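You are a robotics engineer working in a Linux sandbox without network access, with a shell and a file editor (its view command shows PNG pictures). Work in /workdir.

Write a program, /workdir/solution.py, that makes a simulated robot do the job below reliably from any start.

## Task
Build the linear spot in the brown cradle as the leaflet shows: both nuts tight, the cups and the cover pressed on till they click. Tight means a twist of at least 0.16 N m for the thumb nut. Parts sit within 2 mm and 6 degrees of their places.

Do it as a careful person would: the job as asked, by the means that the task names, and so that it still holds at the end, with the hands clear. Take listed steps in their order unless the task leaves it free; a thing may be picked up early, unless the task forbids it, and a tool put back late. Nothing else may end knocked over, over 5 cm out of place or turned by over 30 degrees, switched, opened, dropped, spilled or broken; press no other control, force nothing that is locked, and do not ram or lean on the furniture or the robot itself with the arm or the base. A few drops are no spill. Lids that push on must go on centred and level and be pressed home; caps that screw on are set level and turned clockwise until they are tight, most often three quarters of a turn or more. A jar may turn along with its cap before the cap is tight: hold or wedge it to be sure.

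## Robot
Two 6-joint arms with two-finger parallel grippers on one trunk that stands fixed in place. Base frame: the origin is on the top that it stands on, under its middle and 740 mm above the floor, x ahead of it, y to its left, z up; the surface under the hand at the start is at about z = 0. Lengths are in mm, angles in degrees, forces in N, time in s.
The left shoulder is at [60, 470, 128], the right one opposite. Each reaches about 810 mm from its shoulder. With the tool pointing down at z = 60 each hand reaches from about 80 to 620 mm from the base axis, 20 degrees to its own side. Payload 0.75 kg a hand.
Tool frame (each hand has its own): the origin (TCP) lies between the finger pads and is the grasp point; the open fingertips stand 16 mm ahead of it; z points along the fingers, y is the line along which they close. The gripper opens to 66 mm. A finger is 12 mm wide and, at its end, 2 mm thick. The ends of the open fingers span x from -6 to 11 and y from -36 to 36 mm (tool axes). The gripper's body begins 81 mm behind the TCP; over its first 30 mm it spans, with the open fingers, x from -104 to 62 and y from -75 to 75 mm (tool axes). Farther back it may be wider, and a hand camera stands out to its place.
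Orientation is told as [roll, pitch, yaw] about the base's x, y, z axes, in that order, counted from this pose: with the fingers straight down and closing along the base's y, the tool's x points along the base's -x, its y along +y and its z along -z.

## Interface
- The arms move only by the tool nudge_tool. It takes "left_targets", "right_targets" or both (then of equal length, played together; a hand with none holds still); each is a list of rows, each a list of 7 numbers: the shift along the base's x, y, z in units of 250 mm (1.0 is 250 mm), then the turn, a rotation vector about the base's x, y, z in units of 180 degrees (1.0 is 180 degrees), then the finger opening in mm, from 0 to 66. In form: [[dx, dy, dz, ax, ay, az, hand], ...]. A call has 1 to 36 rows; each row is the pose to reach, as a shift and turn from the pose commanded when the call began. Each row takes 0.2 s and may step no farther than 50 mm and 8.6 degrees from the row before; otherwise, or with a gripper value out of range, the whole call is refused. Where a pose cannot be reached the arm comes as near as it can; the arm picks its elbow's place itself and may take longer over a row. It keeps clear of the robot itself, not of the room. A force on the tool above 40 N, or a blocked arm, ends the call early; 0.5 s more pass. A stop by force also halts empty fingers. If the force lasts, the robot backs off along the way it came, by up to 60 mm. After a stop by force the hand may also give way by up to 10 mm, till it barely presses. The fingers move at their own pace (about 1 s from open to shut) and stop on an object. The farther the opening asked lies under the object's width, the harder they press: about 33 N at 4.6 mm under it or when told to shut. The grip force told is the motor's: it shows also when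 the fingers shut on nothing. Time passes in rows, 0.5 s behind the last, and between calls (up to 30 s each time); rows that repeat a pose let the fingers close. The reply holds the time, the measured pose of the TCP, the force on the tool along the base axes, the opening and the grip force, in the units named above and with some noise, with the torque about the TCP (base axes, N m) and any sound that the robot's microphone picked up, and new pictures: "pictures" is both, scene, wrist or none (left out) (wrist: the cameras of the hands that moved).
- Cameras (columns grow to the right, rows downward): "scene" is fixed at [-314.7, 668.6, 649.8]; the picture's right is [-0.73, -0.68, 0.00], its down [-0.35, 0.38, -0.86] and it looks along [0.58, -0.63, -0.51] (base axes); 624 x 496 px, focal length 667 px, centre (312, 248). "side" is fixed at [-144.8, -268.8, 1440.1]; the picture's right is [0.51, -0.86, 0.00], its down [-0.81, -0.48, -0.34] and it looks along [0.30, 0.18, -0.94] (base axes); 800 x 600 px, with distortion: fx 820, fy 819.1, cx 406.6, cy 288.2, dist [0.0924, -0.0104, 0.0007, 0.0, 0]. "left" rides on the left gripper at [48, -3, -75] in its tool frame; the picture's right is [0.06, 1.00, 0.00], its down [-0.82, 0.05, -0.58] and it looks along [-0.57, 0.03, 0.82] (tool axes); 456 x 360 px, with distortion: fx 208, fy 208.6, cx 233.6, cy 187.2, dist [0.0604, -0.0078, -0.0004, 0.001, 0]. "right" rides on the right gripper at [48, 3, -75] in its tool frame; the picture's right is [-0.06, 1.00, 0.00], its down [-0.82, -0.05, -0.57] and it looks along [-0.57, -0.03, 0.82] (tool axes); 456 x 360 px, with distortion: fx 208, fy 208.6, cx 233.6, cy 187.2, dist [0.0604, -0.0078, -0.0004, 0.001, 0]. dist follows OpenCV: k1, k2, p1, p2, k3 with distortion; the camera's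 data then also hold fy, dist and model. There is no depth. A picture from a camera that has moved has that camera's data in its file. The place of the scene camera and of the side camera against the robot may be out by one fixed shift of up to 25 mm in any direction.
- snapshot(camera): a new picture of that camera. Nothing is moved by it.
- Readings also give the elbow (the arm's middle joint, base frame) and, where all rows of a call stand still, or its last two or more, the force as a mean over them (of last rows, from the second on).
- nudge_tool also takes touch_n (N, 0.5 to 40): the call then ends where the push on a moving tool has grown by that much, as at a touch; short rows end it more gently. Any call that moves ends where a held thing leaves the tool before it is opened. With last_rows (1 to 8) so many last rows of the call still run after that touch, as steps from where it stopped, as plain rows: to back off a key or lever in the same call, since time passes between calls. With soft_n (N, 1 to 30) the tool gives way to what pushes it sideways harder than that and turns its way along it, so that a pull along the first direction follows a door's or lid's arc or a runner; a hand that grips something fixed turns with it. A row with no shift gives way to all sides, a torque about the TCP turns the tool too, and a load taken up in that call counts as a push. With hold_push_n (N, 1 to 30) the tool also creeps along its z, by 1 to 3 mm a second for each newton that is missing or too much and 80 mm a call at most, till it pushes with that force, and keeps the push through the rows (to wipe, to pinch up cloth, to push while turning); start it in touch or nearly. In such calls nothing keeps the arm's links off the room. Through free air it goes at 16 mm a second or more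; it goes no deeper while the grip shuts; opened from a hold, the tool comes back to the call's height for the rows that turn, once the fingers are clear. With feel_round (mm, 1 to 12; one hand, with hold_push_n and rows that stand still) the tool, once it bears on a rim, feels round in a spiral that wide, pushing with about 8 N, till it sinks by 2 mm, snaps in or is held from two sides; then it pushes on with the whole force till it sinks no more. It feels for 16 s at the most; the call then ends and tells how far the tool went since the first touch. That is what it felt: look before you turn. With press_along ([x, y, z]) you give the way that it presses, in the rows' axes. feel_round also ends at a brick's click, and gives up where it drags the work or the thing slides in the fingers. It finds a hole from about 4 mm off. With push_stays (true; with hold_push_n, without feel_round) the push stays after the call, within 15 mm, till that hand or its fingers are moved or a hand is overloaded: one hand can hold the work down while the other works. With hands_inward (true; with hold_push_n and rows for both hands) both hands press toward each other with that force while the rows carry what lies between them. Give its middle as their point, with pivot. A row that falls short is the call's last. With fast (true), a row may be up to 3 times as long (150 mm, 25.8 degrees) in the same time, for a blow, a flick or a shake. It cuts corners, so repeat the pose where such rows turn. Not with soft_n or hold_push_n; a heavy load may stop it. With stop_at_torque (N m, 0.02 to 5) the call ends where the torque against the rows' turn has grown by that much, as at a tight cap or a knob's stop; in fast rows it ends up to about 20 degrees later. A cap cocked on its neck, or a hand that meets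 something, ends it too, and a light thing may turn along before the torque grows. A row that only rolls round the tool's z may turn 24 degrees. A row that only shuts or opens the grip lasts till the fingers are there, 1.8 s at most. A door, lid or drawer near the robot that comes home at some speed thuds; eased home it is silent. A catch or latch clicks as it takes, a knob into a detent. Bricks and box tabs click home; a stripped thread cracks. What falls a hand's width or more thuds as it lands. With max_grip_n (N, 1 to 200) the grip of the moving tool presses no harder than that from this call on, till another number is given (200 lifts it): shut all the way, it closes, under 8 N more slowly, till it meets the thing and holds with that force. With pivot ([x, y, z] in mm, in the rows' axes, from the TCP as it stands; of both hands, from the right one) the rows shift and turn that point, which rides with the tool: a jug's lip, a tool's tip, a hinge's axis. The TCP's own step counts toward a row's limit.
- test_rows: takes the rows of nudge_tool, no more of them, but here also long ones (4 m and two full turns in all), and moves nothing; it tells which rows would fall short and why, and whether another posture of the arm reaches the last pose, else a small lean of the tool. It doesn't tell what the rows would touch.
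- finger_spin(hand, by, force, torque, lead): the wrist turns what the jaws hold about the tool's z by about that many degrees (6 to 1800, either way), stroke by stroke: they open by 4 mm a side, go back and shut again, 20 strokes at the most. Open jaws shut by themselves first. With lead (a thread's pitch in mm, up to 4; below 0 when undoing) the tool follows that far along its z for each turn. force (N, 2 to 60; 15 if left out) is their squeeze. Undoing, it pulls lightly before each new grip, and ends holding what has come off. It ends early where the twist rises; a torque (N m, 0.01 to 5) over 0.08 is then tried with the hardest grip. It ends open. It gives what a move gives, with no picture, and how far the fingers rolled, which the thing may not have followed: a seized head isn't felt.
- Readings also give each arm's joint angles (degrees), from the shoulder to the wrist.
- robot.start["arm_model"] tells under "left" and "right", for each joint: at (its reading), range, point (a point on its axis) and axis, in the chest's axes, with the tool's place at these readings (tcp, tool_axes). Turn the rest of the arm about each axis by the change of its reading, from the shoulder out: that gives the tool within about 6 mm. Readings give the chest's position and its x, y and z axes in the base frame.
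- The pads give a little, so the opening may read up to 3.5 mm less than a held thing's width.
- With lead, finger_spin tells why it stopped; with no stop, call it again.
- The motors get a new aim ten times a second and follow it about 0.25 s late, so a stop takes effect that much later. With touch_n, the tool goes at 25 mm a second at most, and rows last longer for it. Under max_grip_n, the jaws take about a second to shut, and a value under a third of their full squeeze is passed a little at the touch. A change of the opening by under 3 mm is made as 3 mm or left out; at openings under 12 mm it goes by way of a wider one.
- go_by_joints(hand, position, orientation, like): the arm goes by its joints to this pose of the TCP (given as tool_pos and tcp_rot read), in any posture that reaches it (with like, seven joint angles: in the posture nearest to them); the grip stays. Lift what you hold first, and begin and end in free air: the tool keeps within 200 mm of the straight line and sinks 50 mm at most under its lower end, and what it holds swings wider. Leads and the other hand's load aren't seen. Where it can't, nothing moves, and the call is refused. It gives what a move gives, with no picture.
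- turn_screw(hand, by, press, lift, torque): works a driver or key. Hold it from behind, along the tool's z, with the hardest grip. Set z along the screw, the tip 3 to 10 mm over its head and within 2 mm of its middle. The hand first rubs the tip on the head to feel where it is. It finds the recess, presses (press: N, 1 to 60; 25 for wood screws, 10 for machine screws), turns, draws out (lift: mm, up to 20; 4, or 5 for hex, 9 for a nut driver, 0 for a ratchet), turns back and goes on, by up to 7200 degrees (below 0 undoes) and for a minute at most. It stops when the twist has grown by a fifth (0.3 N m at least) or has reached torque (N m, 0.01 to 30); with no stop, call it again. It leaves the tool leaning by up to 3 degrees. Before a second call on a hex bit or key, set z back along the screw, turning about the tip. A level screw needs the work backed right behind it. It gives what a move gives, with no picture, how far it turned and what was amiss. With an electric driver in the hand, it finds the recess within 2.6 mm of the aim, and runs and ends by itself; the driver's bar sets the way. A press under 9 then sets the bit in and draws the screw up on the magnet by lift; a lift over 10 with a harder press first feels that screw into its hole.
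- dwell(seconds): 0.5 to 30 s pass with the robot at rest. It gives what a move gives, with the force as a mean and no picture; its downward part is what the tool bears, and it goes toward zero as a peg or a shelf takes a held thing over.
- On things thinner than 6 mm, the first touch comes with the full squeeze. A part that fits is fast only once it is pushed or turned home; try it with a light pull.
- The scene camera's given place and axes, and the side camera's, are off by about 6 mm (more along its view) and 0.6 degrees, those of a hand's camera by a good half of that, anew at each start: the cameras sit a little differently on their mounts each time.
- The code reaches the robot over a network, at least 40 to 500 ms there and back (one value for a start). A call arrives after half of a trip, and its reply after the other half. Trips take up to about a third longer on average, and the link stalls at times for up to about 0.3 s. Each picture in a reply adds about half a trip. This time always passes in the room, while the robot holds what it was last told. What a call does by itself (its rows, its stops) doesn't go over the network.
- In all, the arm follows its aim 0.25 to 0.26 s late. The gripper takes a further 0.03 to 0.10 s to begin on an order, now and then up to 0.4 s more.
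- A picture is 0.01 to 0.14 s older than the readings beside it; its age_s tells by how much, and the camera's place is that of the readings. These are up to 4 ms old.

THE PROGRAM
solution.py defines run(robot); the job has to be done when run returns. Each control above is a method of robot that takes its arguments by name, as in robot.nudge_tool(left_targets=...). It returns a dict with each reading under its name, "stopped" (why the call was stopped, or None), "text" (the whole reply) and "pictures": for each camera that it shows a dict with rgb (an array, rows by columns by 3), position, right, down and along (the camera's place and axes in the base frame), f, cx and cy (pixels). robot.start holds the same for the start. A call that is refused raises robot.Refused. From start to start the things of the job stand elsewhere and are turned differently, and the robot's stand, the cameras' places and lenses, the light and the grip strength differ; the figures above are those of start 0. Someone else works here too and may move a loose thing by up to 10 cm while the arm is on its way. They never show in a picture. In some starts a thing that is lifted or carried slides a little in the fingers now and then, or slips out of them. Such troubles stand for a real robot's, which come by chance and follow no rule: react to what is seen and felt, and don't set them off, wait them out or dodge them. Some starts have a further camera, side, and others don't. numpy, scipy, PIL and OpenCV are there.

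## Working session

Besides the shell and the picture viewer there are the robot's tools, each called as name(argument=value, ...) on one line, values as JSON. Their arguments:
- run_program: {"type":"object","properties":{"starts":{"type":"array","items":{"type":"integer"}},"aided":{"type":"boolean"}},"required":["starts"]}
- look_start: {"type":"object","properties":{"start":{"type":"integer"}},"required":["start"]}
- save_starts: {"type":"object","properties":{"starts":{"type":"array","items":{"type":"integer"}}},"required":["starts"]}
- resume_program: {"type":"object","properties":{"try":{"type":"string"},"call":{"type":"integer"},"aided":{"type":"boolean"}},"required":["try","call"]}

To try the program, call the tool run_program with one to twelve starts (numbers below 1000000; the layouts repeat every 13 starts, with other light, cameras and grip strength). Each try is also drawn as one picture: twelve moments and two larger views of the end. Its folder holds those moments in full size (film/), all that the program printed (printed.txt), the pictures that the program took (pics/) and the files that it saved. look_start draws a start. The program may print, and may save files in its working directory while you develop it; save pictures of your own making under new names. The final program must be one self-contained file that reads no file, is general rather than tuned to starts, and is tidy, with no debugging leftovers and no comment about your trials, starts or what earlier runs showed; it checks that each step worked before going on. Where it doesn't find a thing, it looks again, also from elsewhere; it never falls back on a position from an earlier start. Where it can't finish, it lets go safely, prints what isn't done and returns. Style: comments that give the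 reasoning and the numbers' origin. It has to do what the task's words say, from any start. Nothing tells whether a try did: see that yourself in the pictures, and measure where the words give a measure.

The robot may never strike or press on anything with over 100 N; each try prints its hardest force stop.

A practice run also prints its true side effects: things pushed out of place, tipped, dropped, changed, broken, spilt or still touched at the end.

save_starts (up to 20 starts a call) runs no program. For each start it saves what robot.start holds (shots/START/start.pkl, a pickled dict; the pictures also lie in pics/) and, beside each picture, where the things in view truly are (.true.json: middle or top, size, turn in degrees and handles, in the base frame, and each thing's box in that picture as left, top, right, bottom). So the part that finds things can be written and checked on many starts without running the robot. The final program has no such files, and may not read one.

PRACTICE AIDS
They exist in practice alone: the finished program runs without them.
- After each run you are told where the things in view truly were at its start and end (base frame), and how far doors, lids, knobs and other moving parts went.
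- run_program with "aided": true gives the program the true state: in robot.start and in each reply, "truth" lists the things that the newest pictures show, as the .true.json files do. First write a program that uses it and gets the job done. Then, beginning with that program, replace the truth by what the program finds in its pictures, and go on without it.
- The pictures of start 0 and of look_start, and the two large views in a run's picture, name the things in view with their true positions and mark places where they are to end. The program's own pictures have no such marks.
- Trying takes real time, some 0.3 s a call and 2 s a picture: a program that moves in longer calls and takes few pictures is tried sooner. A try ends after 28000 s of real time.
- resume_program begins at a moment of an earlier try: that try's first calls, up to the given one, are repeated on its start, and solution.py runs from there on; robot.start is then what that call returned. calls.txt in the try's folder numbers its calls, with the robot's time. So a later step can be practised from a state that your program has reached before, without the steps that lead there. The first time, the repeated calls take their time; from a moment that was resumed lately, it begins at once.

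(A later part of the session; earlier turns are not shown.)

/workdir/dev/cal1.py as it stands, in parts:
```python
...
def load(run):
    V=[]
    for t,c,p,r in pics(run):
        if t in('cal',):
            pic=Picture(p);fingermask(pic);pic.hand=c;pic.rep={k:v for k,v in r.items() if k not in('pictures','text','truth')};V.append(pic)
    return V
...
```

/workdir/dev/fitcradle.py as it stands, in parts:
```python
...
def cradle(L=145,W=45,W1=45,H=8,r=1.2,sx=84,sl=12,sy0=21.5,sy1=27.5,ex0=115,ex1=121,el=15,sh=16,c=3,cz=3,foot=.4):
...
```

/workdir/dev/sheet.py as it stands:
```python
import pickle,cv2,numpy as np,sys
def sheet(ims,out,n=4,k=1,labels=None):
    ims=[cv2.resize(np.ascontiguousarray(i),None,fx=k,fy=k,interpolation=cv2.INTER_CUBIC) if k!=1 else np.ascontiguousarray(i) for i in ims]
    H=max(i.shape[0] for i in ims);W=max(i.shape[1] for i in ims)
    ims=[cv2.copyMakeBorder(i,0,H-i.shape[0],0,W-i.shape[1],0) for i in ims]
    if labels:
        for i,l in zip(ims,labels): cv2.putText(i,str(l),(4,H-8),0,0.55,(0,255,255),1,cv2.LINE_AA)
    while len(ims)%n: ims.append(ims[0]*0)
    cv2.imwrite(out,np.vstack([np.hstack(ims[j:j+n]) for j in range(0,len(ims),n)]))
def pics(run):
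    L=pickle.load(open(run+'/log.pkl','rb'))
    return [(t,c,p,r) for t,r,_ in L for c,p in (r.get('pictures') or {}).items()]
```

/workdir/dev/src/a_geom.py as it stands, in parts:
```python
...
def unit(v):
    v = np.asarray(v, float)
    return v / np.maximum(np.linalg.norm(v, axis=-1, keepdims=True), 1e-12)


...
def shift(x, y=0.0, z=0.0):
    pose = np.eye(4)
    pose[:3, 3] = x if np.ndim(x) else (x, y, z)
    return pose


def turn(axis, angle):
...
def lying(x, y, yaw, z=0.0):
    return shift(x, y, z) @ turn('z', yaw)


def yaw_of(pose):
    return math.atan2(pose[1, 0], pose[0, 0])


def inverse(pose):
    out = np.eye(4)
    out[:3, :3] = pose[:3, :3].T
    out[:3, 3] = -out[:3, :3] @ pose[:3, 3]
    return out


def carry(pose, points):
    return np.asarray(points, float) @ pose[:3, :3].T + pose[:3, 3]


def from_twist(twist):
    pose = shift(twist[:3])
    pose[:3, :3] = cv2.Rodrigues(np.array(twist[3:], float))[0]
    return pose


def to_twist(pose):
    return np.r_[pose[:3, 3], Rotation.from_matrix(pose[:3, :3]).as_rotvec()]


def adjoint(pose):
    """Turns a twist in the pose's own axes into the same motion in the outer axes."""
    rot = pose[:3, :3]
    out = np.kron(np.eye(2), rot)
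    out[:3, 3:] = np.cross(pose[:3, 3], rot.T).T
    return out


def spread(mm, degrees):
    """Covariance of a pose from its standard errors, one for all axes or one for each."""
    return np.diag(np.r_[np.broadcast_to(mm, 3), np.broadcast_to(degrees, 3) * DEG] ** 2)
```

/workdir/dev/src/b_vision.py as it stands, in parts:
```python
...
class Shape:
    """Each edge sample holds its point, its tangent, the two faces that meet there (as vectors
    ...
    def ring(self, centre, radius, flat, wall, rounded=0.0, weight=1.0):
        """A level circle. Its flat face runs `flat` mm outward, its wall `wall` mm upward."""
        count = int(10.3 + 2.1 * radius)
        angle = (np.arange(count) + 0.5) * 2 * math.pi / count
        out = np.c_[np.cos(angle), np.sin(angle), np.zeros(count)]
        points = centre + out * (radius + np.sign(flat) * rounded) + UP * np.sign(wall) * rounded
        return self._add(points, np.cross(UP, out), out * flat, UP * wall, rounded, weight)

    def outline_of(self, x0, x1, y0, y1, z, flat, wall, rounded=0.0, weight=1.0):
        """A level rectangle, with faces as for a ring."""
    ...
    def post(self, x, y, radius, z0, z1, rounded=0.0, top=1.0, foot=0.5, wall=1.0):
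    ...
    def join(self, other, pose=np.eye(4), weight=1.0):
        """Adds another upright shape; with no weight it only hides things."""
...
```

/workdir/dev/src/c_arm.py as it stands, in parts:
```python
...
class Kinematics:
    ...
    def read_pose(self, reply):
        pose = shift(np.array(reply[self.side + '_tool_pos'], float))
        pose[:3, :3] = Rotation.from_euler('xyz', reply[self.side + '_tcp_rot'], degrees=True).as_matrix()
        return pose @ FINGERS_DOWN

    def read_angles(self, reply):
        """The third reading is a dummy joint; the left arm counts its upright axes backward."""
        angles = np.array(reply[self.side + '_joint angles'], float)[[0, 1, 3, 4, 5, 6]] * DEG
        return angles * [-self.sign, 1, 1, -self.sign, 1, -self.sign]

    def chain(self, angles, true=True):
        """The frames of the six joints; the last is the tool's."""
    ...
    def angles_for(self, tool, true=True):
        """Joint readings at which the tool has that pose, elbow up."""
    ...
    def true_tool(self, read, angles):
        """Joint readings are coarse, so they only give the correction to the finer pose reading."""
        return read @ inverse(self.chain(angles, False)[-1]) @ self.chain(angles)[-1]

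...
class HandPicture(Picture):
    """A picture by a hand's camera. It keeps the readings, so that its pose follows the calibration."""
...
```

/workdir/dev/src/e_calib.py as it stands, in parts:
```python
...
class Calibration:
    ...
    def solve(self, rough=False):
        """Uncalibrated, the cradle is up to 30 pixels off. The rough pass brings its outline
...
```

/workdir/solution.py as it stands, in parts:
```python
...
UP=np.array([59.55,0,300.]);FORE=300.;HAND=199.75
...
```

```bash
cd /workdir/dev && cat > src/f_motion.py <<'E'


# --------------------------------------------------------------------------------------
# Moving an arm. All poses are true ones; they are turned into commands at the last moment.
# --------------------------------------------------------------------------------------
REACH = 592.0           # shoulder to wrist; the straight arm is 606 long
JOINT_LOW = np.array([-170, -100, 8, -170, 12, -170]) * DEG
JOINT_HIGH = np.array([170, 68, 170, 170, 122, 170]) * DEG


def hand_pose(position, heading, tilt=0.0, roll=0.0):
    """Fingers down, the camera looking toward `heading`, the fingertips leaning that way by `tilt`."""
    return shift(np.array(position, float)) @ turn('z', heading) @ turn('y', -tilt) @ turn('x', roll) @ FINGERS_DOWN


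class Arm(Kinematics):
    def __init__(self, robot, side):
        super().__init__(side, robot.start)
        self.robot, self.reply = robot, robot.start
        self.aim = self.read_pose(robot.start)          # the commanded pose, in the readings' terms
        self.opening = 66.0

    @property
    def tool(self):
        return self.true_tool(self.read_pose(self.reply), self.read_angles(self.reply))

    @property
    def aimed(self):
        return self.chain(self.angles_for(self.aim, False))[-1]

    def reaches(self, tool, spare=0.0):
        angles = self.angles_for(tool)
        return (np.linalg.norm(carry(tool, (0, 0, -HAND)) - self.shoulder) < REACH - spare
                and (angles > JOINT_LOW).all() and (angles < JOINT_HIGH).all())

    def polar(self, tool):
        """Azimuth, radius and height about the shoulder, lean, and roll. Blending these keeps a
        path within reach and the wrist's roll off its end stops."""
        x, y = tool[:2, 3] - self.shoulder[:2]
        azimuth = math.atan2(y, x)
        local = FINGERS_DOWN @ turn('z', -azimuth) @ tool
        lean = unit(np.cross(UP, local[:3, 2])) * math.acos(min(1.0, local[2, 2]))
        roll = yaw_of(inverse(from_twist(np.r_[0, 0, 0, lean])) @ local)
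        return np.r_[azimuth, math.hypot(x, y), tool[2, 3], lean[:2], roll]

    def from_polar(self, polar):
        azimuth, radius, height, lean_x, lean_y, roll = polar
        return (lying(*self.shoulder[:2], azimuth, height) @ shift(radius) @ FINGERS_DOWN
                @ from_twist([0, 0, 0, lean_x, lean_y, 0]) @ turn('z', roll))

    def path(self, goal, start=None, step=28.0):
        """Poses for the rows to a goal, starting and ending gently."""
        a, b = self.polar(self.aimed if start is None else start), self.polar(goal)
        change = b - a
        length = math.hypot(change[0] * max(a[1], b[1]), change[1], change[2])
        swing = abs(change[5] - change[0]) + math.hypot(*change[3:5]) * 1.5
        count = max(1, math.ceil(max(length / step, swing / (6 * DEG))))
        part = np.arange(1, count + 1) / count
        return [self.from_polar(a + change * t) for t in part - 0.25 * np.sin(2 * math.pi * part) / (2 * math.pi)]

    def command(self, aims, opening=None, **options):
        """One call. The aims are poses in the readings' terms."""
        self.opening = self.opening if opening is None else float(np.clip(opening, 0, 66))
        rows = [[*(aim[:3, 3] - self.aim[:3, 3]) / 250, *to_twist(aim @ inverse(self.aim))[3:] / math.pi,
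                 self.opening] for aim in aims]
        options.setdefault('pictures', 'none')
        self.reply = self.robot.nudge_tool(**{self.side + '_targets': np.array(rows).tolist()}, **options)
        self.aim = aims[-1]
        return self.reply

    def follow(self, poses, opening=None, **options):
        aims = [self.chain(self.angles_for(pose), False)[-1] for pose in poses]
        for first in range(0, len(aims), 36):
            if self.command(aims[first:first + 36], opening, **options)['stopped']:
                break
        return self.reply

    def go(self, goal, opening=None):
        return self.follow(self.path(goal) + [goal], opening)

    def look(self):
        self.reply = self.robot.snapshot(camera=self.side)
        return HandPicture(self, self.reply)

    def wait(self, seconds):
        self.reply = self.robot.dwell(seconds=seconds)
E
cat > h0.py <<'E'


# ---- development harness ----
import pickle, time as _time
class Rec:
    def __init__(s, robot):
        s._r = robot; s.start = robot.start; s.Refused = robot.Refused; s.log = []; s.tag = ''; s.t0 = _time.time()
    def __getattr__(s, name):
        f = getattr(s._r, name)
        def call(**kw):
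            t = _time.time(); rep = f(**kw)
            s.log.append((s.tag, name, kw, dict(rep), _time.time() - t))
            if rep.get('stopped'): print('STOP', len(s.log), s.tag, rep['stopped'])
            return rep
        return call
    def save(s): pickle.dump((dict(s.start), s.log), open('log.pkl', 'wb'))
np.set_printoptions(suppress=True, precision=2, linewidth=170)
E
cat > e5.py <<'E'
def run(robot):
    R=Rec(robot);arms=[Arm(R,h) for h in('left','right')]
    def park(a): a.go(a.from_polar([0,260,220,0,0,0]))
    for a in arms:park(a)
    R.tag='survey'
    for a in arms:
        for r,azs in((270,(35,0,-35,-70,-100)),(480,(-72,-50,-28,-6))):
            for az in azs:
                az=az*DEG*a.sign
                a.go(hand_pose((a.shoulder[0]+r*math.cos(az),a.shoulder[1]+r*math.sin(az),200),az,-15*DEG));a.look()
        park(a)
    rng=np.random.default_rng(1);R.tag='cal'
    for a in arms:
        P=[]
        while len(P)<10:
            T=hand_pose((0,0,0),-a.sign*(60+rng.uniform(-110,110))*DEG,rng.uniform(-10,35)*DEG,rng.uniform(-20,20)*DEG)
            cam=T@a.mount;T[:3,3]=np.array([340,-10+a.sign*rng.uniform(0,70),10])-carry(cam,unit((0,-.35,1))*rng.uniform(160,240))
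            if a.reaches(T) and T[2,3]>80 and T[0,3]<420:P.append(T)
        for T in sorted(P,key=lambda T:a.polar(T)[5]):a.go(T);a.look()
        park(a)
    R.tag='creep'
    a=arms[1]
    for p,tilt in(((350,-100,70),0),((350,20,70),15),((300,-350,50),0),((500,-420,50),0)):
        T=hand_pose(p,90*DEG,tilt*DEG);a.go(shift(0,0,40)@T);a.go(T)
        for t in(2,4,8,16,30,30):a.wait(t)
    R.save()
E
cat > mk.sh <<'E'
#!/bin/bash
cd /workdir/dev; cat src/[a-y]_*.py h0.py $1 > ../solution.py
E
chmod +x mk.sh; ./mk.sh e5.py; sed -i 's/\[a-f\]_/[a-y]_/' dv.py
```

```text
(no output)
```

run_program(starts=[0,1,2,3])

```text
start 0: the program crashed; ended at 11 s after 4 calls; force stops 0; side effects: none; picture: runs/007_start0/film.png
truly, at the start (base frame, mm): heat sink middle [77.0, 219.0, 27.0], turned 77.0 degrees; copper bar middle [220.0, 327.0, 2.0], turned -98.0 degrees; led strip middle [362.0, 295.0, 15.0], turned -90.0 degrees; lens carrier middle [450.0, 237.0, 4.0], turned 155.0 degrees; spring clip middle [563.0, -363.0, 8.0], turned 99.0 degrees; spring clip middle [292.0, -386.0, 8.0], turned -79.0 degrees; cell lens middle [113.0, -3.0, 8.0], turned -161.0 degrees; cell lens middle [256.0, -12.0, 8.0], turned -151.0 degrees; cell lens middle [467.0, -465.0, 8.0], turned 14.0 degrees; cell lens middle [462.0, 24.0, 8.0], turned -163.0 degrees; thumb nut middle [268.0, 160.0, 7.0], turned 98.0 degrees; thumb nut middle [434.0, 72.0, 7.0], turned 114.0 degrees; glare cup middle [491.0, -43.0, 10.0], turned -69.0 degrees; glare cup middle [385.0, -164.0, 10.0], turned -94.0 degrees; glare cup middle [219.0, -342.0, 10.0], turned 174.0 degrees; glare cup middle [325.0, -279.0, 10.0], turned 169.0 degrees
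truly, at the end (base frame, mm): heat sink middle [77.0, 219.0, 27.0], turned 77.0 degrees; copper bar middle [220.0, 327.0, 2.0], turned -98.0 degrees; led strip middle [362.0, 295.0, 15.0], turned -90.0 degrees; lens carrier middle [450.0, 237.0, 4.0], turned 155.0 degrees; spring clip middle [563.0, -363.0, 8.0], turned 99.0 degrees; spring clip middle [292.0, -386.0, 8.0], turned -79.0 degrees; cell lens middle [113.0, -3.0, 8.0], turned -161.0 degrees; cell lens middle [256.0, -12.0, 8.0], turned -151.0 degrees; cell lens middle [467.0, -465.0, 8.0], turned 14.0 degrees; thumb nut middle [268.0, 160.0, 7.0], turned 98.0 degrees; thumb nut middle [434.0, 72.0, 7.0], turned 114.0 degrees; glare cup middle [491.0, -43.0, 10.0], turned -69.0 degrees; glare cup middle [385.0, -164.0, 10.0], turned -94.0 degrees; glare cup middle [219.0, -342.0, 10.0], turned 174.0 degrees; glare cup middle [325.0, -279.0, 10.0], turned 169.0 degrees; glare cup middle [265.0, -178.0, 10.0], turned -26.0 degrees
Traceback (most recent call last):
  File "solution.py", line 675, in run
    a.go(hand_pose((a.shoulder[0]+r*math.cos(az),a.shoulder[1]+r*math.sin(az),200),az,-15*DEG));a.look()
                                                                                                ~~~~~~^^
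  File "solution.py", line 645, in look
    return HandPicture(self, self.reply)
  File "solution.py", line 429, in __init__
    self.arm, self.angles = arm, arm.read_angles(reply)
                                 ~~~~~~~~~~~~~~~^^^^^^^
  File "solution.py", line 381, in read_angles
    angles = np.array(reply[self.side + '_joint angles'], float)[[0, 1, 3, 4, 5, 6]] * DEG
                      ~~~~~^^^^^^^^^^^^^^^^^^^^^^^^^^^^^
KeyError: 'left_joint angles'

start 1: the program crashed; ended at 12 s after 4 calls; force stops 0; side effects: none; picture: runs/007_start1/film.png
truly, at the start (base frame, mm): heat sink middle [288.0, 321.0, 27.0], turned -94.0 degrees; copper bar middle [361.0, 331.0, 16.0], turned -90.0 degrees; led strip middle [425.0, 351.0, 15.0], turned -84.0 degrees; lens carrier middle [607.0, 379.0, 4.0], turned -32.0 degrees; spring clip middle [425.0, -201.0, 8.0], turned -13.0 degrees; spring clip middle [320.0, -368.0, 8.0], turned 84.0 degrees; cell lens middle [233.0, 182.0, 8.0], turned 94.0 degrees; cell lens middle [507.0, -7.0, 8.0], turned -1.0 degrees; cell lens middle [283.0, -288.0, 8.0], turned 68.0 degrees; thumb nut middle [434.0, 199.0, 7.0], turned 26.0 degrees; thumb nut middle [526.0, 261.0, 7.0], turned -23.0 degrees; glare cup middle [180.0, -369.0, 10.0], turned -158.0 degrees; glare cup middle [284.0, -12.0, 10.0], turned 89.0 degrees; glare cup middle [272.0, -171.0, 10.0], turned -103.0 degrees; glare cup middle [521.0, -147.0, 10.0], turned -116.0 degrees; glare cup middle [424.0, -118.0, 10.0], turned 136.0 degrees
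truly, at the end (base frame, mm): heat sink middle [288.0, 321.0, 27.0], turned -94.0 degrees; copper bar middle [361.0, 331.0, 16.0], turned -90.0 degrees; led strip middle [425.0, 351.0, 15.0], turned -84.0 degrees; lens carrier middle [607.0, 379.0, 4.0], turned -32.0 degrees; spring clip middle [425.0, -201.0, 8.0], turned -13.0 degrees; spring clip middle [320.0, -368.0, 8.0], turned 84.0 degrees; cell lens middle [283.0, -288.0, 8.0], turned 68.0 degrees; thumb nut middle [434.0, 199.0, 7.0], turned 26.0 degrees; thumb nut middle [526.0, 261.0, 7.0], turned -23.0 degrees; glare cup middle [180.0, -369.0, 10.0], turned -158.0 degrees; glare cup middle [284.0, -12.0, 10.0], turned 89.0 degrees; glare cup middle [272.0, -171.0, 10.0], turned -103.0 degrees; glare cup middle [521.0, -147.0, 10.0], turned -116.0 degrees; glare cup middle [424.0, -118.0, 10.0], turned 136.0 degrees; spot cover middle [496.0, -418.0, 19.0], turned 114.0 degrees; label feeder middle [333.0, 960.0, 35.0], turned -90.0 degrees
Traceback (most recent call last):
  File "solution.py", line 675, in run
    a.go(hand_pose((a.shoulder[0]+r*math.cos(az),a.shoulder[1]+r*math.sin(az),200),az,-15*DEG));a.look()
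                                                                                                ~~~~~~^^
  File "solution.py", line 645, in look
    return HandPicture(self, self.reply)
  File "solution.py", line 429, in __init__
    self.arm, self.angles = arm, arm.read_angles(reply)
                                 ~~~~~~~~~~~~~~~^^^^^^^
  File "solution.py", line 381, in read_angles
    angles = np.array(reply[self.side + '_joint angles'], float)[[0, 1, 3, 4, 5, 6]] * DEG
                      ~~~~~^^^^^^^^^^^^^^^^^^^^^^^^^^^^^
KeyError: 'left_joint angles'

start 2: the program crashed; ended at 6 s after 4 calls; force stops 0; side effects: none; picture: runs/007_start2/film.png
truly, at the start (base frame, mm): heat sink middle [194.0, 326.0, 27.0], turned 81.0 degrees; copper bar middle [355.0, 270.0, 16.0], turned -86.0 degrees; led strip middle [529.0, 175.0, 1.0], turned -92.0 degrees; lens carrier middle [258.0, 0.0, 4.0], turned -65.0 degrees; spring clip middle [378.0, -574.0, 8.0], turned -58.0 degrees; spring clip middle [634.0, -286.0, 8.0], turned -109.0 degrees; cell lens middle [239.0, -336.0, 8.0], turned 153.0 degrees; cell lens middle [468.0, -94.0, 8.0], turned 17.0 degrees; cell lens middle [191.0, -363.0, 8.0], turned 123.0 degrees; cell lens middle [384.0, -417.0, 8.0], turned 13.0 degrees; thumb nut middle [109.0, 21.0, 7.0], turned -9.0 degrees; thumb nut middle [362.0, -231.0, 7.0], turned -157.0 degrees; glare cup middle [321.0, -492.0, 10.0], turned 60.0 degrees; glare cup middle [224.0, -151.0, 10.0], turned -17.0 degrees; glare cup middle [349.0, -315.0, 10.0], turned 75.0 degrees; glare cup middle [244.0, -384.0, 10.0], turned 9.0 degrees
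truly, at the end (base frame, mm): heat sink middle [194.0, 326.0, 27.0], turned 81.0 degrees; copper bar middle [355.0, 270.0, 16.0], turned -86.0 degrees; led strip middle [529.0, 175.0, 1.0], turned -92.0 degrees; lens carrier middle [258.0, 0.0, 4.0], turned -65.0 degrees; spring clip middle [378.0, -574.0, 8.0], turned -58.0 degrees; spring clip middle [634.0, -286.0, 8.0], turned -109.0 degrees; cell lens middle [239.0, -336.0, 8.0], turned 153.0 degrees; cell lens middle [468.0, -94.0, 8.0], turned 17.0 degrees; cell lens middle [191.0, -363.0, 8.0], turned 123.0 degrees; cell lens middle [384.0, -417.0, 8.0], turned 13.0 degrees; thumb nut middle [109.0, 21.0, 7.0], turned -9.0 degrees; thumb nut middle [362.0, -231.0, 7.0], turned -157.0 degrees; glare cup middle [321.0, -492.0, 10.0], turned 60.0 degrees; glare cup middle [224.0, -151.0, 10.0], turned -17.0 degrees; glare cup middle [349.0, -315.0, 10.0], turned 75.0 degrees; glare cup middle [244.0, -384.0, 10.0], turned 9.0 degrees
Traceback (most recent call last):
  File "solution.py", line 675, in run
    a.go(hand_pose((a.shoulder[0]+r*math.cos(az),a.shoulder[1]+r*math.sin(az),200),az,-15*DEG));a.look()
                                                                                                ~~~~~~^^
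  File "solution.py", line 645, in look
    return HandPicture(self, self.reply)
  File "solution.py", line 429, in __init__
    self.arm, self.angles = arm, arm.read_angles(reply)
                                 ~~~~~~~~~~~~~~~^^^^^^^
  File "solution.py", line 381, in read_angles
    angles = np.array(reply[self.side + '_joint angles'], float)[[0, 1, 3, 4, 5, 6]] * DEG
                      ~~~~~^^^^^^^^^^^^^^^^^^^^^^^^^^^^^
KeyError: 'left_joint angles'

start 3: the program crashed; ended at 12 s after 4 calls; force stops 0; side effects: none; picture: runs/007_start3/film.png
truly, at the start (base frame, mm): heat sink middle [218.0, 367.0, 27.0], turned -95.0 degrees; copper bar middle [357.0, 332.0, 16.0], turned -86.0 degrees; led strip middle [412.0, 345.0, 15.0], turned -90.0 degrees; lens carrier middle [462.0, 312.0, 4.0], turned 90.0 degrees; spring clip middle [429.0, -149.0, 8.0], turned 57.0 degrees; spring clip middle [189.0, -88.0, 8.0], turned -75.0 degrees; cell lens middle [344.0, -167.0, 8.0], turned 20.0 degrees; cell lens middle [287.0, 178.0, 8.0], turned -98.0 degrees; cell lens middle [364.0, -313.0, 8.0], turned 115.0 degrees; cell lens middle [383.0, -507.0, 8.0], turned 85.0 degrees; thumb nut middle [250.0, -2.0, 7.0], turned -138.0 degrees; thumb nut middle [135.0, 50.0, 7.0], turned -103.0 degrees; glare cup middle [209.0, -345.0, 10.0], turned 40.0 degrees; glare cup middle [288.0, -431.0, 10.0], turned 121.0 degrees; glare cup middle [443.0, -427.0, 10.0], turned 26.0 degrees; glare cup middle [476.0, -255.0, 10.0], turned 168.0 degrees
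truly, at the end (base frame, mm): heat sink middle [218.0, 367.0, 27.0], turned -95.0 degrees; copper bar middle [357.0, 332.0, 16.0], turned -86.0 degrees; led strip middle [412.0, 345.0, 15.0], turned -90.0 degrees; lens carrier middle [462.0, 312.0, 4.0], turned 90.0 degrees; spring clip middle [429.0, -149.0, 8.0], turned 57.0 degrees; spring clip middle [189.0, -88.0, 8.0], turned -75.0 degrees; cell lens middle [364.0, -313.0, 8.0], turned 115.0 degrees; cell lens middle [383.0, -507.0, 8.0], turned 85.0 degrees; thumb nut middle [250.0, -2.0, 7.0], turned -138.0 degrees; thumb nut middle [135.0, 50.0, 7.0], turned -103.0 degrees; glare cup middle [209.0, -345.0, 10.0], turned 40.0 degrees; glare cup middle [288.0, -431.0, 10.0], turned 121.0 degrees; glare cup middle [443.0, -427.0, 10.0], turned 26.0 degrees; glare cup middle [476.0, -255.0, 10.0], turned 168.0 degrees; glare cup middle [83.0, -143.0, 10.0], turned -32.0 degrees; spot cover middle [592.0, -247.0, 19.0], turned 70.0 degrees
Traceback (most recent call last):
  File "solution.py", line 675, in run
    a.go(hand_pose((a.shoulder[0]+r*math.cos(az),a.shoulder[1]+r*math.sin(az),200),az,-15*DEG));a.look()
                                                                                                ~~~~~~^^
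  File "solution.py", line 645, in look
    return HandPicture(self, self.reply)
  File "solution.py", line 429, in __init__
    self.arm, self.angles = arm, arm.read_angles(reply)
                                 ~~~~~~~~~~~~~~~^^^^^^^
  File "solution.py", line 381, in read_angles
    angles = np.array(reply[self.side + '_joint angles'], float)[[0, 1, 3, 4, 5, 6]] * DEG
                      ~~~~~^^^^^^^^^^^^^^^^^^^^^^^^^^^^^
KeyError: 'left_joint angles'
```

```bash
cd /workdir/dev && python - <<'E'
s=open('src/f_motion.py').read()
s=s.replace("""        self.reply = self.robot.snapshot(camera=self.side)
        return HandPicture(self, self.reply)""","""        \"\"\"A row that stands still brings the joint readings with the picture; a snapshot does not.\"\"\"
        return HandPicture(self, self.command([self.aim], pictures='wrist'))""")
open('src/f_motion.py','w').write(s)
E
./mk.sh e5.py
```

```text
(no output)
```

run_program(starts=[0])

```text
start 0: the program ran to its end; ended at 541 s after 114 calls; force stops 0; side effects: none; picture: runs/008_start0/film.png
truly, at the start (base frame, mm): heat sink middle [77.0, 219.0, 27.0], turned 77.0 degrees; copper bar middle [220.0, 327.0, 2.0], turned -98.0 degrees; led strip middle [362.0, 295.0, 15.0], turned -90.0 degrees; lens carrier middle [450.0, 237.0, 4.0], turned 155.0 degrees; spring clip middle [563.0, -363.0, 8.0], turned 99.0 degrees; spring clip middle [292.0, -386.0, 8.0], turned -79.0 degrees; cell lens middle [113.0, -3.0, 8.0], turned -161.0 degrees; cell lens middle [256.0, -12.0, 8.0], turned -151.0 degrees; cell lens middle [467.0, -465.0, 8.0], turned 14.0 degrees; cell lens middle [462.0, 24.0, 8.0], turned -163.0 degrees; thumb nut middle [268.0, 160.0, 7.0], turned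 98.0 degrees; thumb nut middle [434.0, 72.0, 7.0], turned 114.0 degrees; glare cup middle [491.0, -43.0, 10.0], turned -69.0 degrees; glare cup middle [385.0, -164.0, 10.0], turned -94.0 degrees; glare cup middle [219.0, -342.0, 10.0], turned 174.0 degrees; glare cup middle [325.0, -279.0, 10.0], turned 169.0 degrees
truly, at the end (base frame, mm): heat sink middle [77.0, 219.0, 27.0], turned 77.0 degrees; copper bar middle [220.0, 327.0, 2.0], turned -98.0 degrees; led strip middle [362.0, 295.0, 15.0], turned -90.0 degrees; lens carrier middle [450.0, 237.0, 4.0], turned 155.0 degrees; spring clip middle [563.0, -363.0, 8.0], turned 99.0 degrees; spring clip middle [292.0, -386.0, 8.0], turned -79.0 degrees; cell lens middle [113.0, -3.0, 8.0], turned -161.0 degrees; cell lens middle [50.0, -170.0, 8.0], turned -163.0 degrees; cell lens middle [256.0, -12.0, 8.0], turned -151.0 degrees; cell lens middle [467.0, -465.0, 8.0], turned 14.0 degrees; thumb nut middle [268.0, 160.0, 7.0], turned 98.0 degrees; thumb nut middle [434.0, 72.0, 7.0], turned 114.0 degrees; glare cup middle [491.0, -43.0, 10.0], turned -69.0 degrees; glare cup middle [385.0, -164.0, 10.0], turned -94.0 degrees; glare cup middle [219.0, -342.0, 10.0], turned 174.0 degrees; glare cup middle [325.0, -279.0, 10.0], turned 169.0 degrees
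```

```bash
cd /workdir/dev && cat >> dv.py <<'E'
np.set_printoptions(suppress=True,linewidth=170,precision=2)
class Fake:
    def __init__(s,start):s.start=start
def loadrun(run):
    start,L=pickle.load(open(glob.glob(f'/workdir/runs/{run}*')[0]+'/log.pkl','rb'))
    return start,L,[Arm(Fake(start),h) for h in('left','right')]
def handpics(L,arms,tags=None):
    V=[]
    for i,(t,n,kw,r,dt) in enumerate(L):
        if tags is None or t in tags or t.split(' ')[0] in tags:
            for a in arms:
                if a.side in (r.get('pictures') or {}) and a.side+'_joint angles' in r:p=HandPicture(a,r);p.tag=t;p.call=i+1;V.append(p)
    return V
def bgr(p,g=1):return (255*(p.rgb[...,::-1]/255)**g).astype(np.uint8)
E
cat > t.py <<'E'
from dv import *
start,L,arms=loadrun('008_start0')
V=handpics(L,arms,['survey'])
sheet([bgr(p)[:260] for p in V],'v/a.png',5,.8)
print('real time',sum(x[4] for x in L),[(x[1],round(x[4],1)) for x in L[-9:]],[round(x[4],1) for x in L[2:8]])
a=arms[1]
for t,n,kw,r,dt in L:
    if n=='nudge_tool' and 'right_targets' in kw:
        row=np.array(kw['right_targets'][-1]);p=a.aim[:3,3]+row[:3]*250;a.aim=from_twist(np.r_[0,0,0,row[3:6]*math.pi])@a.aim;a.aim[:3,3]=p
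    if t=='creep':
        T=a.read_pose(r);q=a.angles_for(T,False);c=a.angles_for(a.aim,False);F=a.chain(q,False)
        J=np.array([adjoint(shift(-T[:3,3])@f)[:,5 if ax=='z' else 4] for f,(ax,_) in zip(F,LINKS)]);J[:,:3]/=1000
        tau=J@np.r_[r['right_wrist_force'],r['right_wrist_torque']]
        print('%6.1f'%r['t'],T[:3,3]-a.aim[:3,3],(q-c)/DEG,tau,r['right_wrist_force'])
E
OMP_NUM_THREADS=1 python t.py
```

```text
real time 214.18360424041748 [('dwell', 11.8), ('nudge_tool', 1.1), ('nudge_tool', 0.6), ('dwell', 0.9), ('dwell', 1.7), ('dwell', 3.0), ('dwell', 5.7), ('dwell', 10.7), ('dwell', 10.7)] [1.1, 0.6, 0.8, 0.7, 0.8, 0.6]
 154.3 [-0.9 -4.  -1.1] [-0.71  0.21 -0.1   1.17  1.19 -0.55] [0.12 0.42 1.49 0.07 0.93 0.05] [-3.3, -3.6, -0.8]
 155.5 [ 1.5 -1.1  5.5] [-0.76 -0.02 -1.07  1.33  1.59 -0.88] [ 0.38 -0.91 -0.77  0.14 -0.15  0.07] [-0.2, 1.3, 1.9]
 158.1 [ 1.3 -1.5  4.7] [-0.78  0.04 -1.01  1.35  1.61 -0.91] [ 0.11 -0.62 -0.59  0.03 -0.14  0.04] [0.3, 0.9, 1.3]
 162.7 [ 1.  -1.7  4.1] [-0.78  0.11 -1.    1.36  1.67 -0.9 ] [-0.04 -0.47 -0.14 -0.01  0.13  0.03] [-0.3, -0.4, 1.1]
 171.2 [ 0.8 -2.2  2.7] [-0.8   0.19 -0.85  1.38  1.58 -0.94] [-0.17 -0.09  0.51 -0.09  0.45 -0.01] [-1.0, -1.9, 0.5]
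 187.8 [ 0.4 -2.3  1.3] [-0.78  0.32 -0.77  1.4   1.52 -1.02] [0.06 0.24 0.56 0.03 0.32 0.03] [-1.1, -1.1, -0.3]
 218.4 [-0.  -2.2  0.1] [-0.74  0.45 -0.76  1.41  1.51 -0.99] [-0.17  0.18  0.25 -0.07  0.11  0.03] [-0.1, -0.6, -0.3]
 249.0 [-0.1 -2.2 -0.3] [-0.73  0.47 -0.7   1.41  1.44 -0.98] [ 0.22 -0.05 -0.05  0.11 -0.01 -0.02] [-0.3, 0.3, 0.1]
 250.8 [-0.6 -2.6 -2.9] [-0.41  0.52 -0.44  0.88  1.26 -0.47] [ 0.12  0.3   1.69 -0.14  1.37 -0.04] [-3.9, -6.2, -0.4]
 251.9 [ 0.  -0.4  2.6] [-0.43  0.19 -0.8   1.19  1.2  -0.61] [ 0.18 -0.8  -0.71  0.13 -0.22  0.03] [0.3, 1.2, 1.4]
 254.5 [ 0.  -0.8  1.9] [-0.45  0.15 -0.59  1.21  1.04 -0.67] [ 0.86 -0.78 -0.62  0.35 -0.14  0.05] [-0.9, 1.6, 1.4]
 259.1 [-0.4 -1.3  0.7] [-0.46  0.16 -0.4   1.25  0.98 -0.72] [ 0.57 -0.55 -0.23  0.21  0.09  0.02] [-1.0, 0.3, 1.1]
 267.6 [-0.5 -1.9 -1. ] [-0.5   0.32 -0.38  1.29  1.07 -0.71] [ 0.38 -0.56 -0.24  0.19  0.06  0.08] [-0.8, 0.2, 1.1]
 284.2 [-0.8 -1.9 -2.9] [-0.48  0.48 -0.32  1.33  0.99 -0.74] [0.21 0.28 0.22 0.07 0.09 0.06] [-0.5, 0.1, -0.4]
 314.8 [-0.5 -2.4 -4.3] [-0.53  0.66 -0.4   1.3   1.12 -0.79] [ 0.17 -0.19  0.05  0.06  0.13 -0.02] [-0.6, -0.5, 0.4]
 345.4 [-0.5 -2.5 -5. ] [-0.54  0.68 -0.29  1.31  1.   -0.82] [0.46 0.13 0.24 0.11 0.14 0.01] [-1.1, -0.2, -0.2]
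 349.4 [-0.4  0.8  4.5] [-0.83  0.35 -1.31  1.53  2.19 -1.44] [-0.17 -0.19 -1.54 -0.07 -0.93  0.02] [4.2, 1.5, 0.0]
 350.5 [-0.5  0.1  8. ] [-0.89 -0.75 -1.05  1.57  2.41 -1.71] [ 0.16 -0.26 -0.33  0.11 -0.    0.03] [0.0, 0.8, 1.1]
 353.1 [-1.1 -0.4  7.5] [-0.93 -0.68 -1.01  1.57  2.52 -1.75] [ 0.05 -0.16  0.01  0.1   0.14  0.05] [-0.6, 0.1, 0.9]
 357.7 [-1.6 -0.8  7. ] [-0.96 -0.72 -0.84  1.57  2.4  -1.78] [ 0.04 -0.2  -0.26  0.04 -0.02  0.04] [0.1, 0.4, 0.8]
 366.3 [-2.3 -1.5  6.5] [-1.03 -0.69 -0.76  1.56  2.51 -1.85] [ 0.22 -0.21 -0.25  0.16 -0.05  0.02] [-0.2, 0.9, 0.7]
 382.8 [-2.8 -1.7  5.8] [-1.05 -0.63 -0.65  1.62  2.44 -1.91] [-0.06 -0.01  0.09 -0.04  0.06  0.01] [-0.2, -0.3, 0.1]
 413.4 [-2.9 -2.   5.5] [-1.1  -0.63 -0.58  1.62  2.37 -1.96] [ 0.08 -0.17 -0.03  0.11  0.1   0.03] [-0.5, 0.2, 0.8]
 444.0 [-2.9 -2.1  5.4] [-1.12 -0.63 -0.56  1.62  2.35 -1.98] [0.13 0.16 0.16 0.09 0.01 0.02] [-0.3, 0.5, -0.6]
 446.6 [-5.6 -0.  -1.7] [-0.43  0.43 -0.29  1.19  1.96 -0.63] [-0.27  0.34  1.42 -0.05  0.83  0.06] [-4.4, -1.0, -0.5]
 447.8 [-1.2  0.3  4.1] [-0.46  0.24 -1.24  1.25  2.29 -0.79] [ 0.09 -0.67 -0.79  0.05 -0.23  0.02] [1.4, 0.4, 1.4]
 450.3 [-1.7  0.4  3.6] [-0.45  0.26 -1.16  1.26  2.29 -0.78] [-0.14 -0.65 -0.37 -0.06  0.07  0.01] [0.0, -0.3, 1.6]
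 454.9 [-2.3  0.2  2.8] [-0.42  0.28 -1.03  1.17  2.25 -0.72] [ 0.31 -0.03 -0.16  0.22 -0.09  0.06] [0.4, 0.9, 0.0]
 463.5 [-2.9 -0.1  1.4] [-0.46  0.41 -0.94  1.19  2.23 -0.77] [ 0.34 -0.64 -0.57  0.18 -0.1   0.02] [0.6, 0.9, 1.4]
 480.1 [-3.6 -0.6  0.1] [-0.53  0.51 -0.82  1.21  2.21 -0.85] [-0.02 -0.44 -0.24 -0.01  0.02  0.02] [-0.1, 0.0, 1.0]
 510.6 [-4.  -0.8 -0.8] [-0.55  0.57 -0.73  1.22  2.16 -0.88] [ 0.06 -0.09  0.11  0.04  0.12  0.01] [-0.6, 0.1, 0.3]
 541.2 [-4.1 -0.9 -1.2] [-0.57  0.64 -0.77  1.23  2.22 -0.9 ] [-0.15  0.13  0.06 -0.05 -0.02  0.01] [0.1, -0.3, -0.3]
```

View /workdir/dev/v/a.png

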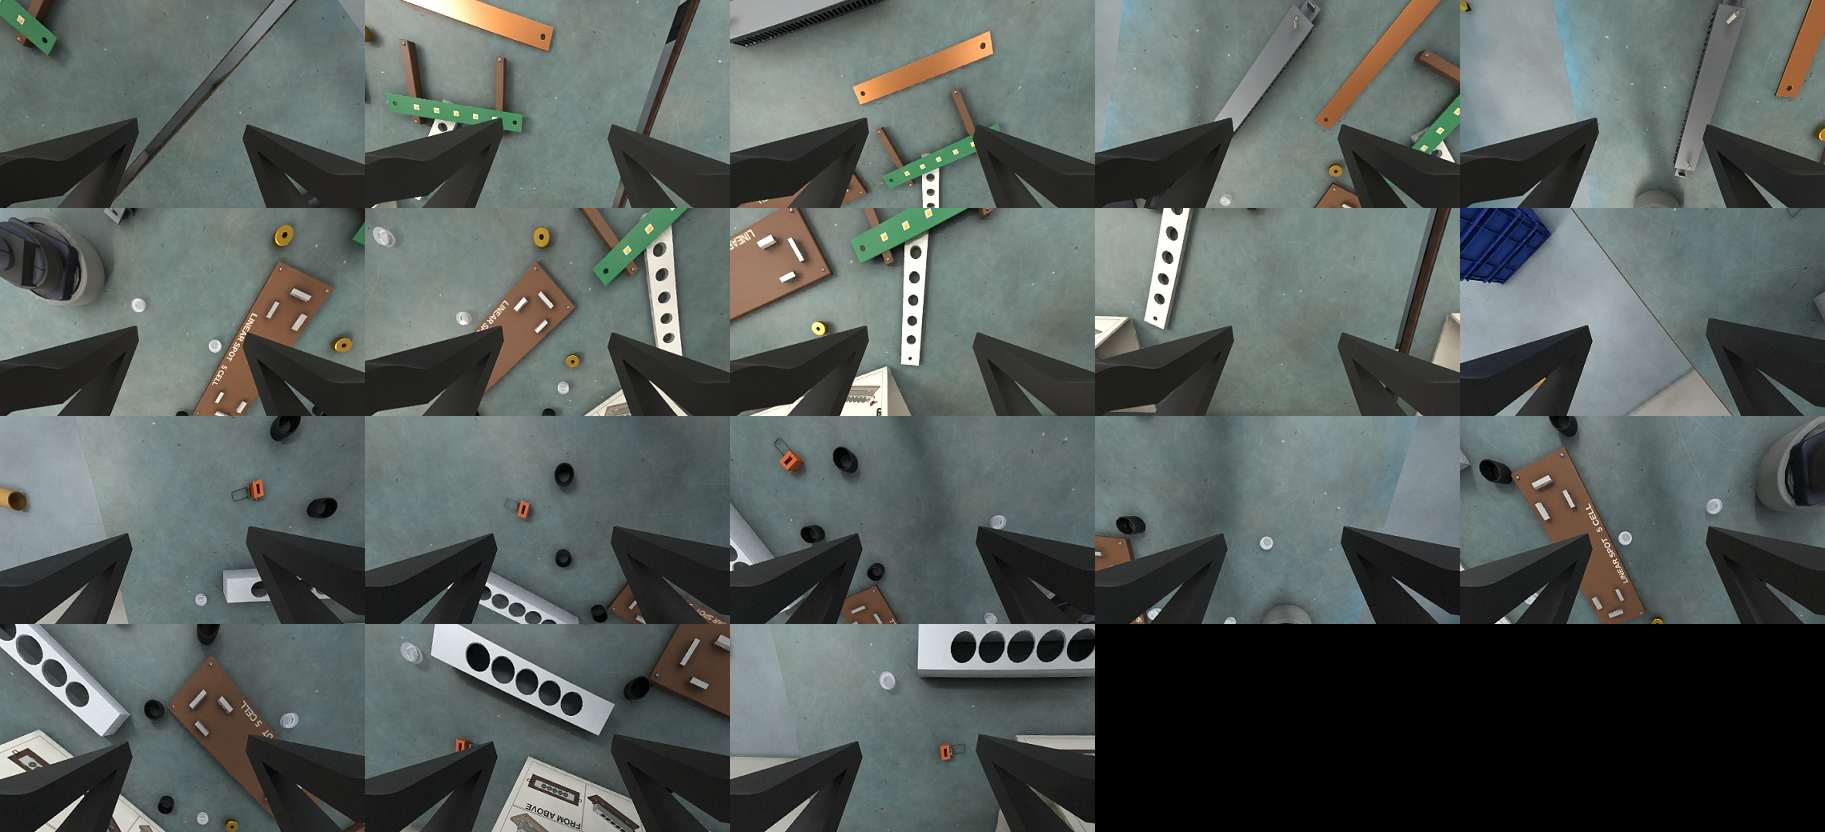

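```bash
cd /workdir/dev && cat >> src/d_parts.py <<'E'
STUDS, CELLS, TABS = (-98, 98), (-64, -32, 0, 32, 64), (-127.1, 127.1)


def sink_shape():
    """The fins hide the foot's edge. The dark ledges and tabs have little contrast."""
    shape = Shape().box(-113, 113, -18, 18, 0, 30, 0.7, foot=0, upright=0.3)
    for stud, angle in zip(STUDS, (0, math.pi)):
        shape.post(stud, 0, 2.8, 30, 54, foot=0.3)
        end = Shape().box(113, 135, -11, 11, 0, 14, top=0.3, foot=0, upright=0)
        shape.join(end.box(125.7, 128.5, -6, 6, 14, 29.5, top=0.5, foot=0, upright=0.5), turn('z', angle))
    return shape


def drilled(shape, places, radius, height, weight=1.0):
    """The lower rim shows through a hole, which the solid would hide: only the upper one counts."""
    for x in places:
        shape.ring((x, 0, height), radius, 5, -height, 0, weight)
    return shape


def strip_shape():
    shape = drilled(Shape().box(-110, 110, -15, 15, 0, 1.6, foot=0), STUDS, 3.75, 1.6)
    for x in CELLS:
        shape.outline_of(x - 4, x + 4, -4, 4, 2.4, -2, -0.8, 0, 0.3)
    return shape


def cup_shape():
    shape = Shape().ring((0, 0, 20), 13.8, -1.8, -20).ring((0, 0, 0), 13.8, -3.5, 20, 0, 0.5)
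    shape.ring((0, 0, 20), 12.0, 1.8, -20, 0, 0.3)
    return shape.post(0, 0, 13.8, 0, 20, top=0, foot=0)


def clip_shape():
    """The frame is that of the orange body; the wire loop points along +x."""
    shape = Shape().box(-6.4, 6.4, -11, 11, 0, 16, 0.4)
    return shape.outline_of(-2.1, 2.1, -6.6, 6.6, 16, 4, -16)


SHAPES = {
    'sink': sink_shape(),
    'bar': drilled(Shape().box(-110, 110, -15, 15, 0, 4), STUDS, 3.7, 4),
    'strip': strip_shape(),
    'carrier': drilled(drilled(Shape().box(-110, 110, -16, 16, 0, 8), STUDS, 3.5, 8), CELLS, 8.34, 8),
    'nut': drilled(Shape().post(0, 0, 11.0, 0, 14), [0], 3.2, 14),
    'lens': Shape().post(0, 0, 10.3, 6, 15).post(0, 0, 7.6, 0, 6, top=0, foot=0.3, wall=0.3),
    'cup': cup_shape(),
    'clip': clip_shape(),
    'cover': drilled(Shape().box(-116.5, 116.5, -21.5, 21.5, 0, 38, 0.5), CELLS, 14.7, 38),
}
E
cat > t.py <<'E'
from dv import *
start,L,arms=loadrun('008_start0')
cal=Calibration(arms,lying(335,-18,90*DEG));cal.pictures=handpics(L,arms);print(cal.solve(True),cal.cradle[:3,3])
for a in arms:print(a.errors[:3],a.errors[3:12]/DEG,a.errors[12:15],a.errors[15:]/DEG)
pickle.dump(([a.errors for a in arms],cal.cradle),open('cal0.pkl','wb'))
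G={'sink':[(77,219,77,0)],'bar':[(220,327,-98,0)],'strip':[(362,295,-90,14)],'carrier':[(450,237,155,0)],'nut':[(268,160,0,0),(434,72,0,0)],'lens':[(113,-3,0,0),(256,-12,0,0),(467,-465,0,0),(462,24,0,0)],'cup':[(491,-43,0,0),(385,-164,0,0),(219,-342,0,0),(325,-279,0,0)],'clip':[(565,-376,99,0),(289.5,-373,-79,0)]}
for k in G:
    for x,y,w,z in G[k]:
        f=Fit([(p,p.pose) for p in cal.pictures],SHAPES[k],lying(x,y-1.5,w*DEG,z),spread(3,(.3,.3,2)))
        print(k,f.pose[:3,3]-(x,y,z),round(f.score,2),round(f.count),np.sqrt(np.diag(f.doubt))[:3])
E
OMP_NUM_THREADS=1 python t.py
```

```text
0.9934761672317579 [329.07 -12.9    0.  ]
[0.26 0.97 0.75] [ 0.   -0.02  0.04  0.96  0.08 -0.29 -3.86  0.06 -2.36] [-2.08 -2.33 -4.35] [ 0.36 -0.15 -0.12]
[-0.26 -0.97  0.15] [-0.02  0.12  0.    0.11  0.21 -0.44 -1.06  1.2   1.84] [-1.   -1.45  5.61] [ 0.05 -0.02  0.01]
sink [-0.12 -2.3  -0.31] 0.85 470 [0.06 0.12 0.13]
bar [ 0.01 -1.9  -0.48] 0.98 465 [0.12 0.07 0.11]
strip [ 0.58 -3.09  0.44] 0.96 254 [0.13 0.09 0.14]
carrier [ 0.42 -3.65  0.02] 0.88 2039 [0.04 0.04 0.03]
nut [-0.21 -2.84 -0.38] 0.86 614 [0.07 0.08 0.09]
nut [-0.53 -3.54 -0.52] 0.89 1122 [0.06 0.06 0.06]
lens [-0.64 -2.25 -0.67] 0.96 420 [0.1  0.09 0.08]
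lens [-1.05 -2.42 -0.74] 0.96 774 [0.06 0.06 0.05]
lens [-2.15 -3.37 -0.92] 0.67 194 [0.12 0.15 0.21]
lens [-0.3  -3.82 -0.83] 0.93 738 [0.07 0.06 0.06]
cup [-0.93 -3.29 -0.37] 0.95 745 [0.06 0.05 0.07]
cup [-1.03 -2.77 -0.76] 0.92 619 [0.07 0.08 0.11]
cup [-2.58 -2.59 -0.65] 0.95 228 [0.1  0.13 0.18]
cup [-1.49 -2.61 -0.56] 0.99 295 [0.08 0.1  0.14]
clip [-1.95 -4.63 -1.27] 0.93 303 [0.14 0.14 0.15]
clip [-2.74 -2.15  0.24] 0.9 301 [0.1  0.11 0.11]
```

```bash
cd /workdir/dev && cat > e6.py <<'E'
def absolute(a,T):
    r=Rotation.from_matrix((T@FINGERS_DOWN)[:3,:3]).as_euler('xyz',degrees=True)
    a.reply=a.robot.go_by_joints(hand=a.side,position=T[:3,3].tolist(),orientation=r.tolist());a.aim=T
def run(robot):
    R=Rec(robot);arms=[Arm(R,h) for h in('left','right')];out=[]
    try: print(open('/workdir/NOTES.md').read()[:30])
    except Exception as e: print(e)
    for a in arms:absolute(a,a.from_polar([0,260,220,0,0,0]))
    print(a.reply['text'])
    rng=np.random.default_rng(1)
    for a in arms:
        a.go(hand_pose((340,a.sign*30,110),-a.sign*90*DEG,8*DEG));c0=a.angles_for(a.aim,False)
        for k in range(70):
            q=a.angles_for(a.read_pose(a.reply),False);t=a.reply['t']
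            c=q+rng.uniform(-.9,.9,6)*DEG*[.8,1.3,1,.8,.8,.8]+.3*(c0-q)
            a.command([a.chain(c,False)[-1]]*4)
            out.append((a.side,q,c,a.angles_for(a.read_pose(a.reply),False),a.reply['t']-t))
        a.go(a.from_polar([0,260,220,0,0,0]))
    pickle.dump(out,open('id.pkl','wb'));R.save()
E
./mk.sh e6.py; cat plot.py
```

```text
import numpy as np, cv2
COL=[(200,0,0),(0,0,220),(0,150,0),(0,140,220),(160,0,160),(140,140,0),(0,0,0),(120,120,120)]
def plot(series,title='',W=400,H=280,line=True):
    im=np.full((H,W,3),255,np.uint8)
    xs=np.concatenate([s[0] for s in series]);ys=np.concatenate([s[1] for s in series])
    x0,x1,y0,y1=xs.min(),xs.max()+1e-9,ys.min(),ys.max()+1e-9
    f=lambda x,y:(int(45+(x-x0)/(x1-x0)*(W-55)),int(H-20-(y-y0)/(y1-y0)*(H-40)))
    for k in range(5):
        y=y0+(y1-y0)*k/4;x=x0+(x1-x0)*k/4
        cv2.line(im,f(x0,y),f(x1,y),(225,225,225));cv2.line(im,f(x,y0),f(x,y1),(225,225,225))
        cv2.putText(im,'%.3g'%y,(0,f(x0,y)[1]),0,.36,(0,0,0));cv2.putText(im,'%.3g'%x,(f(x,y0)[0]-18,H-5),0,.36,(0,0,0))
    for i,(x,y) in enumerate(series):
        P=[f(a,b) for a,b in zip(x,y)]
        for p in P: cv2.circle(im,p,2,COL[i%8],-1)
        if line:
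            for p,q in zip(P,P[1:]): cv2.line(im,p,q,COL[i%8],1,cv2.LINE_AA)
    cv2.putText(im,title,(50,13),0,.45,(0,0,0))
    return im
```

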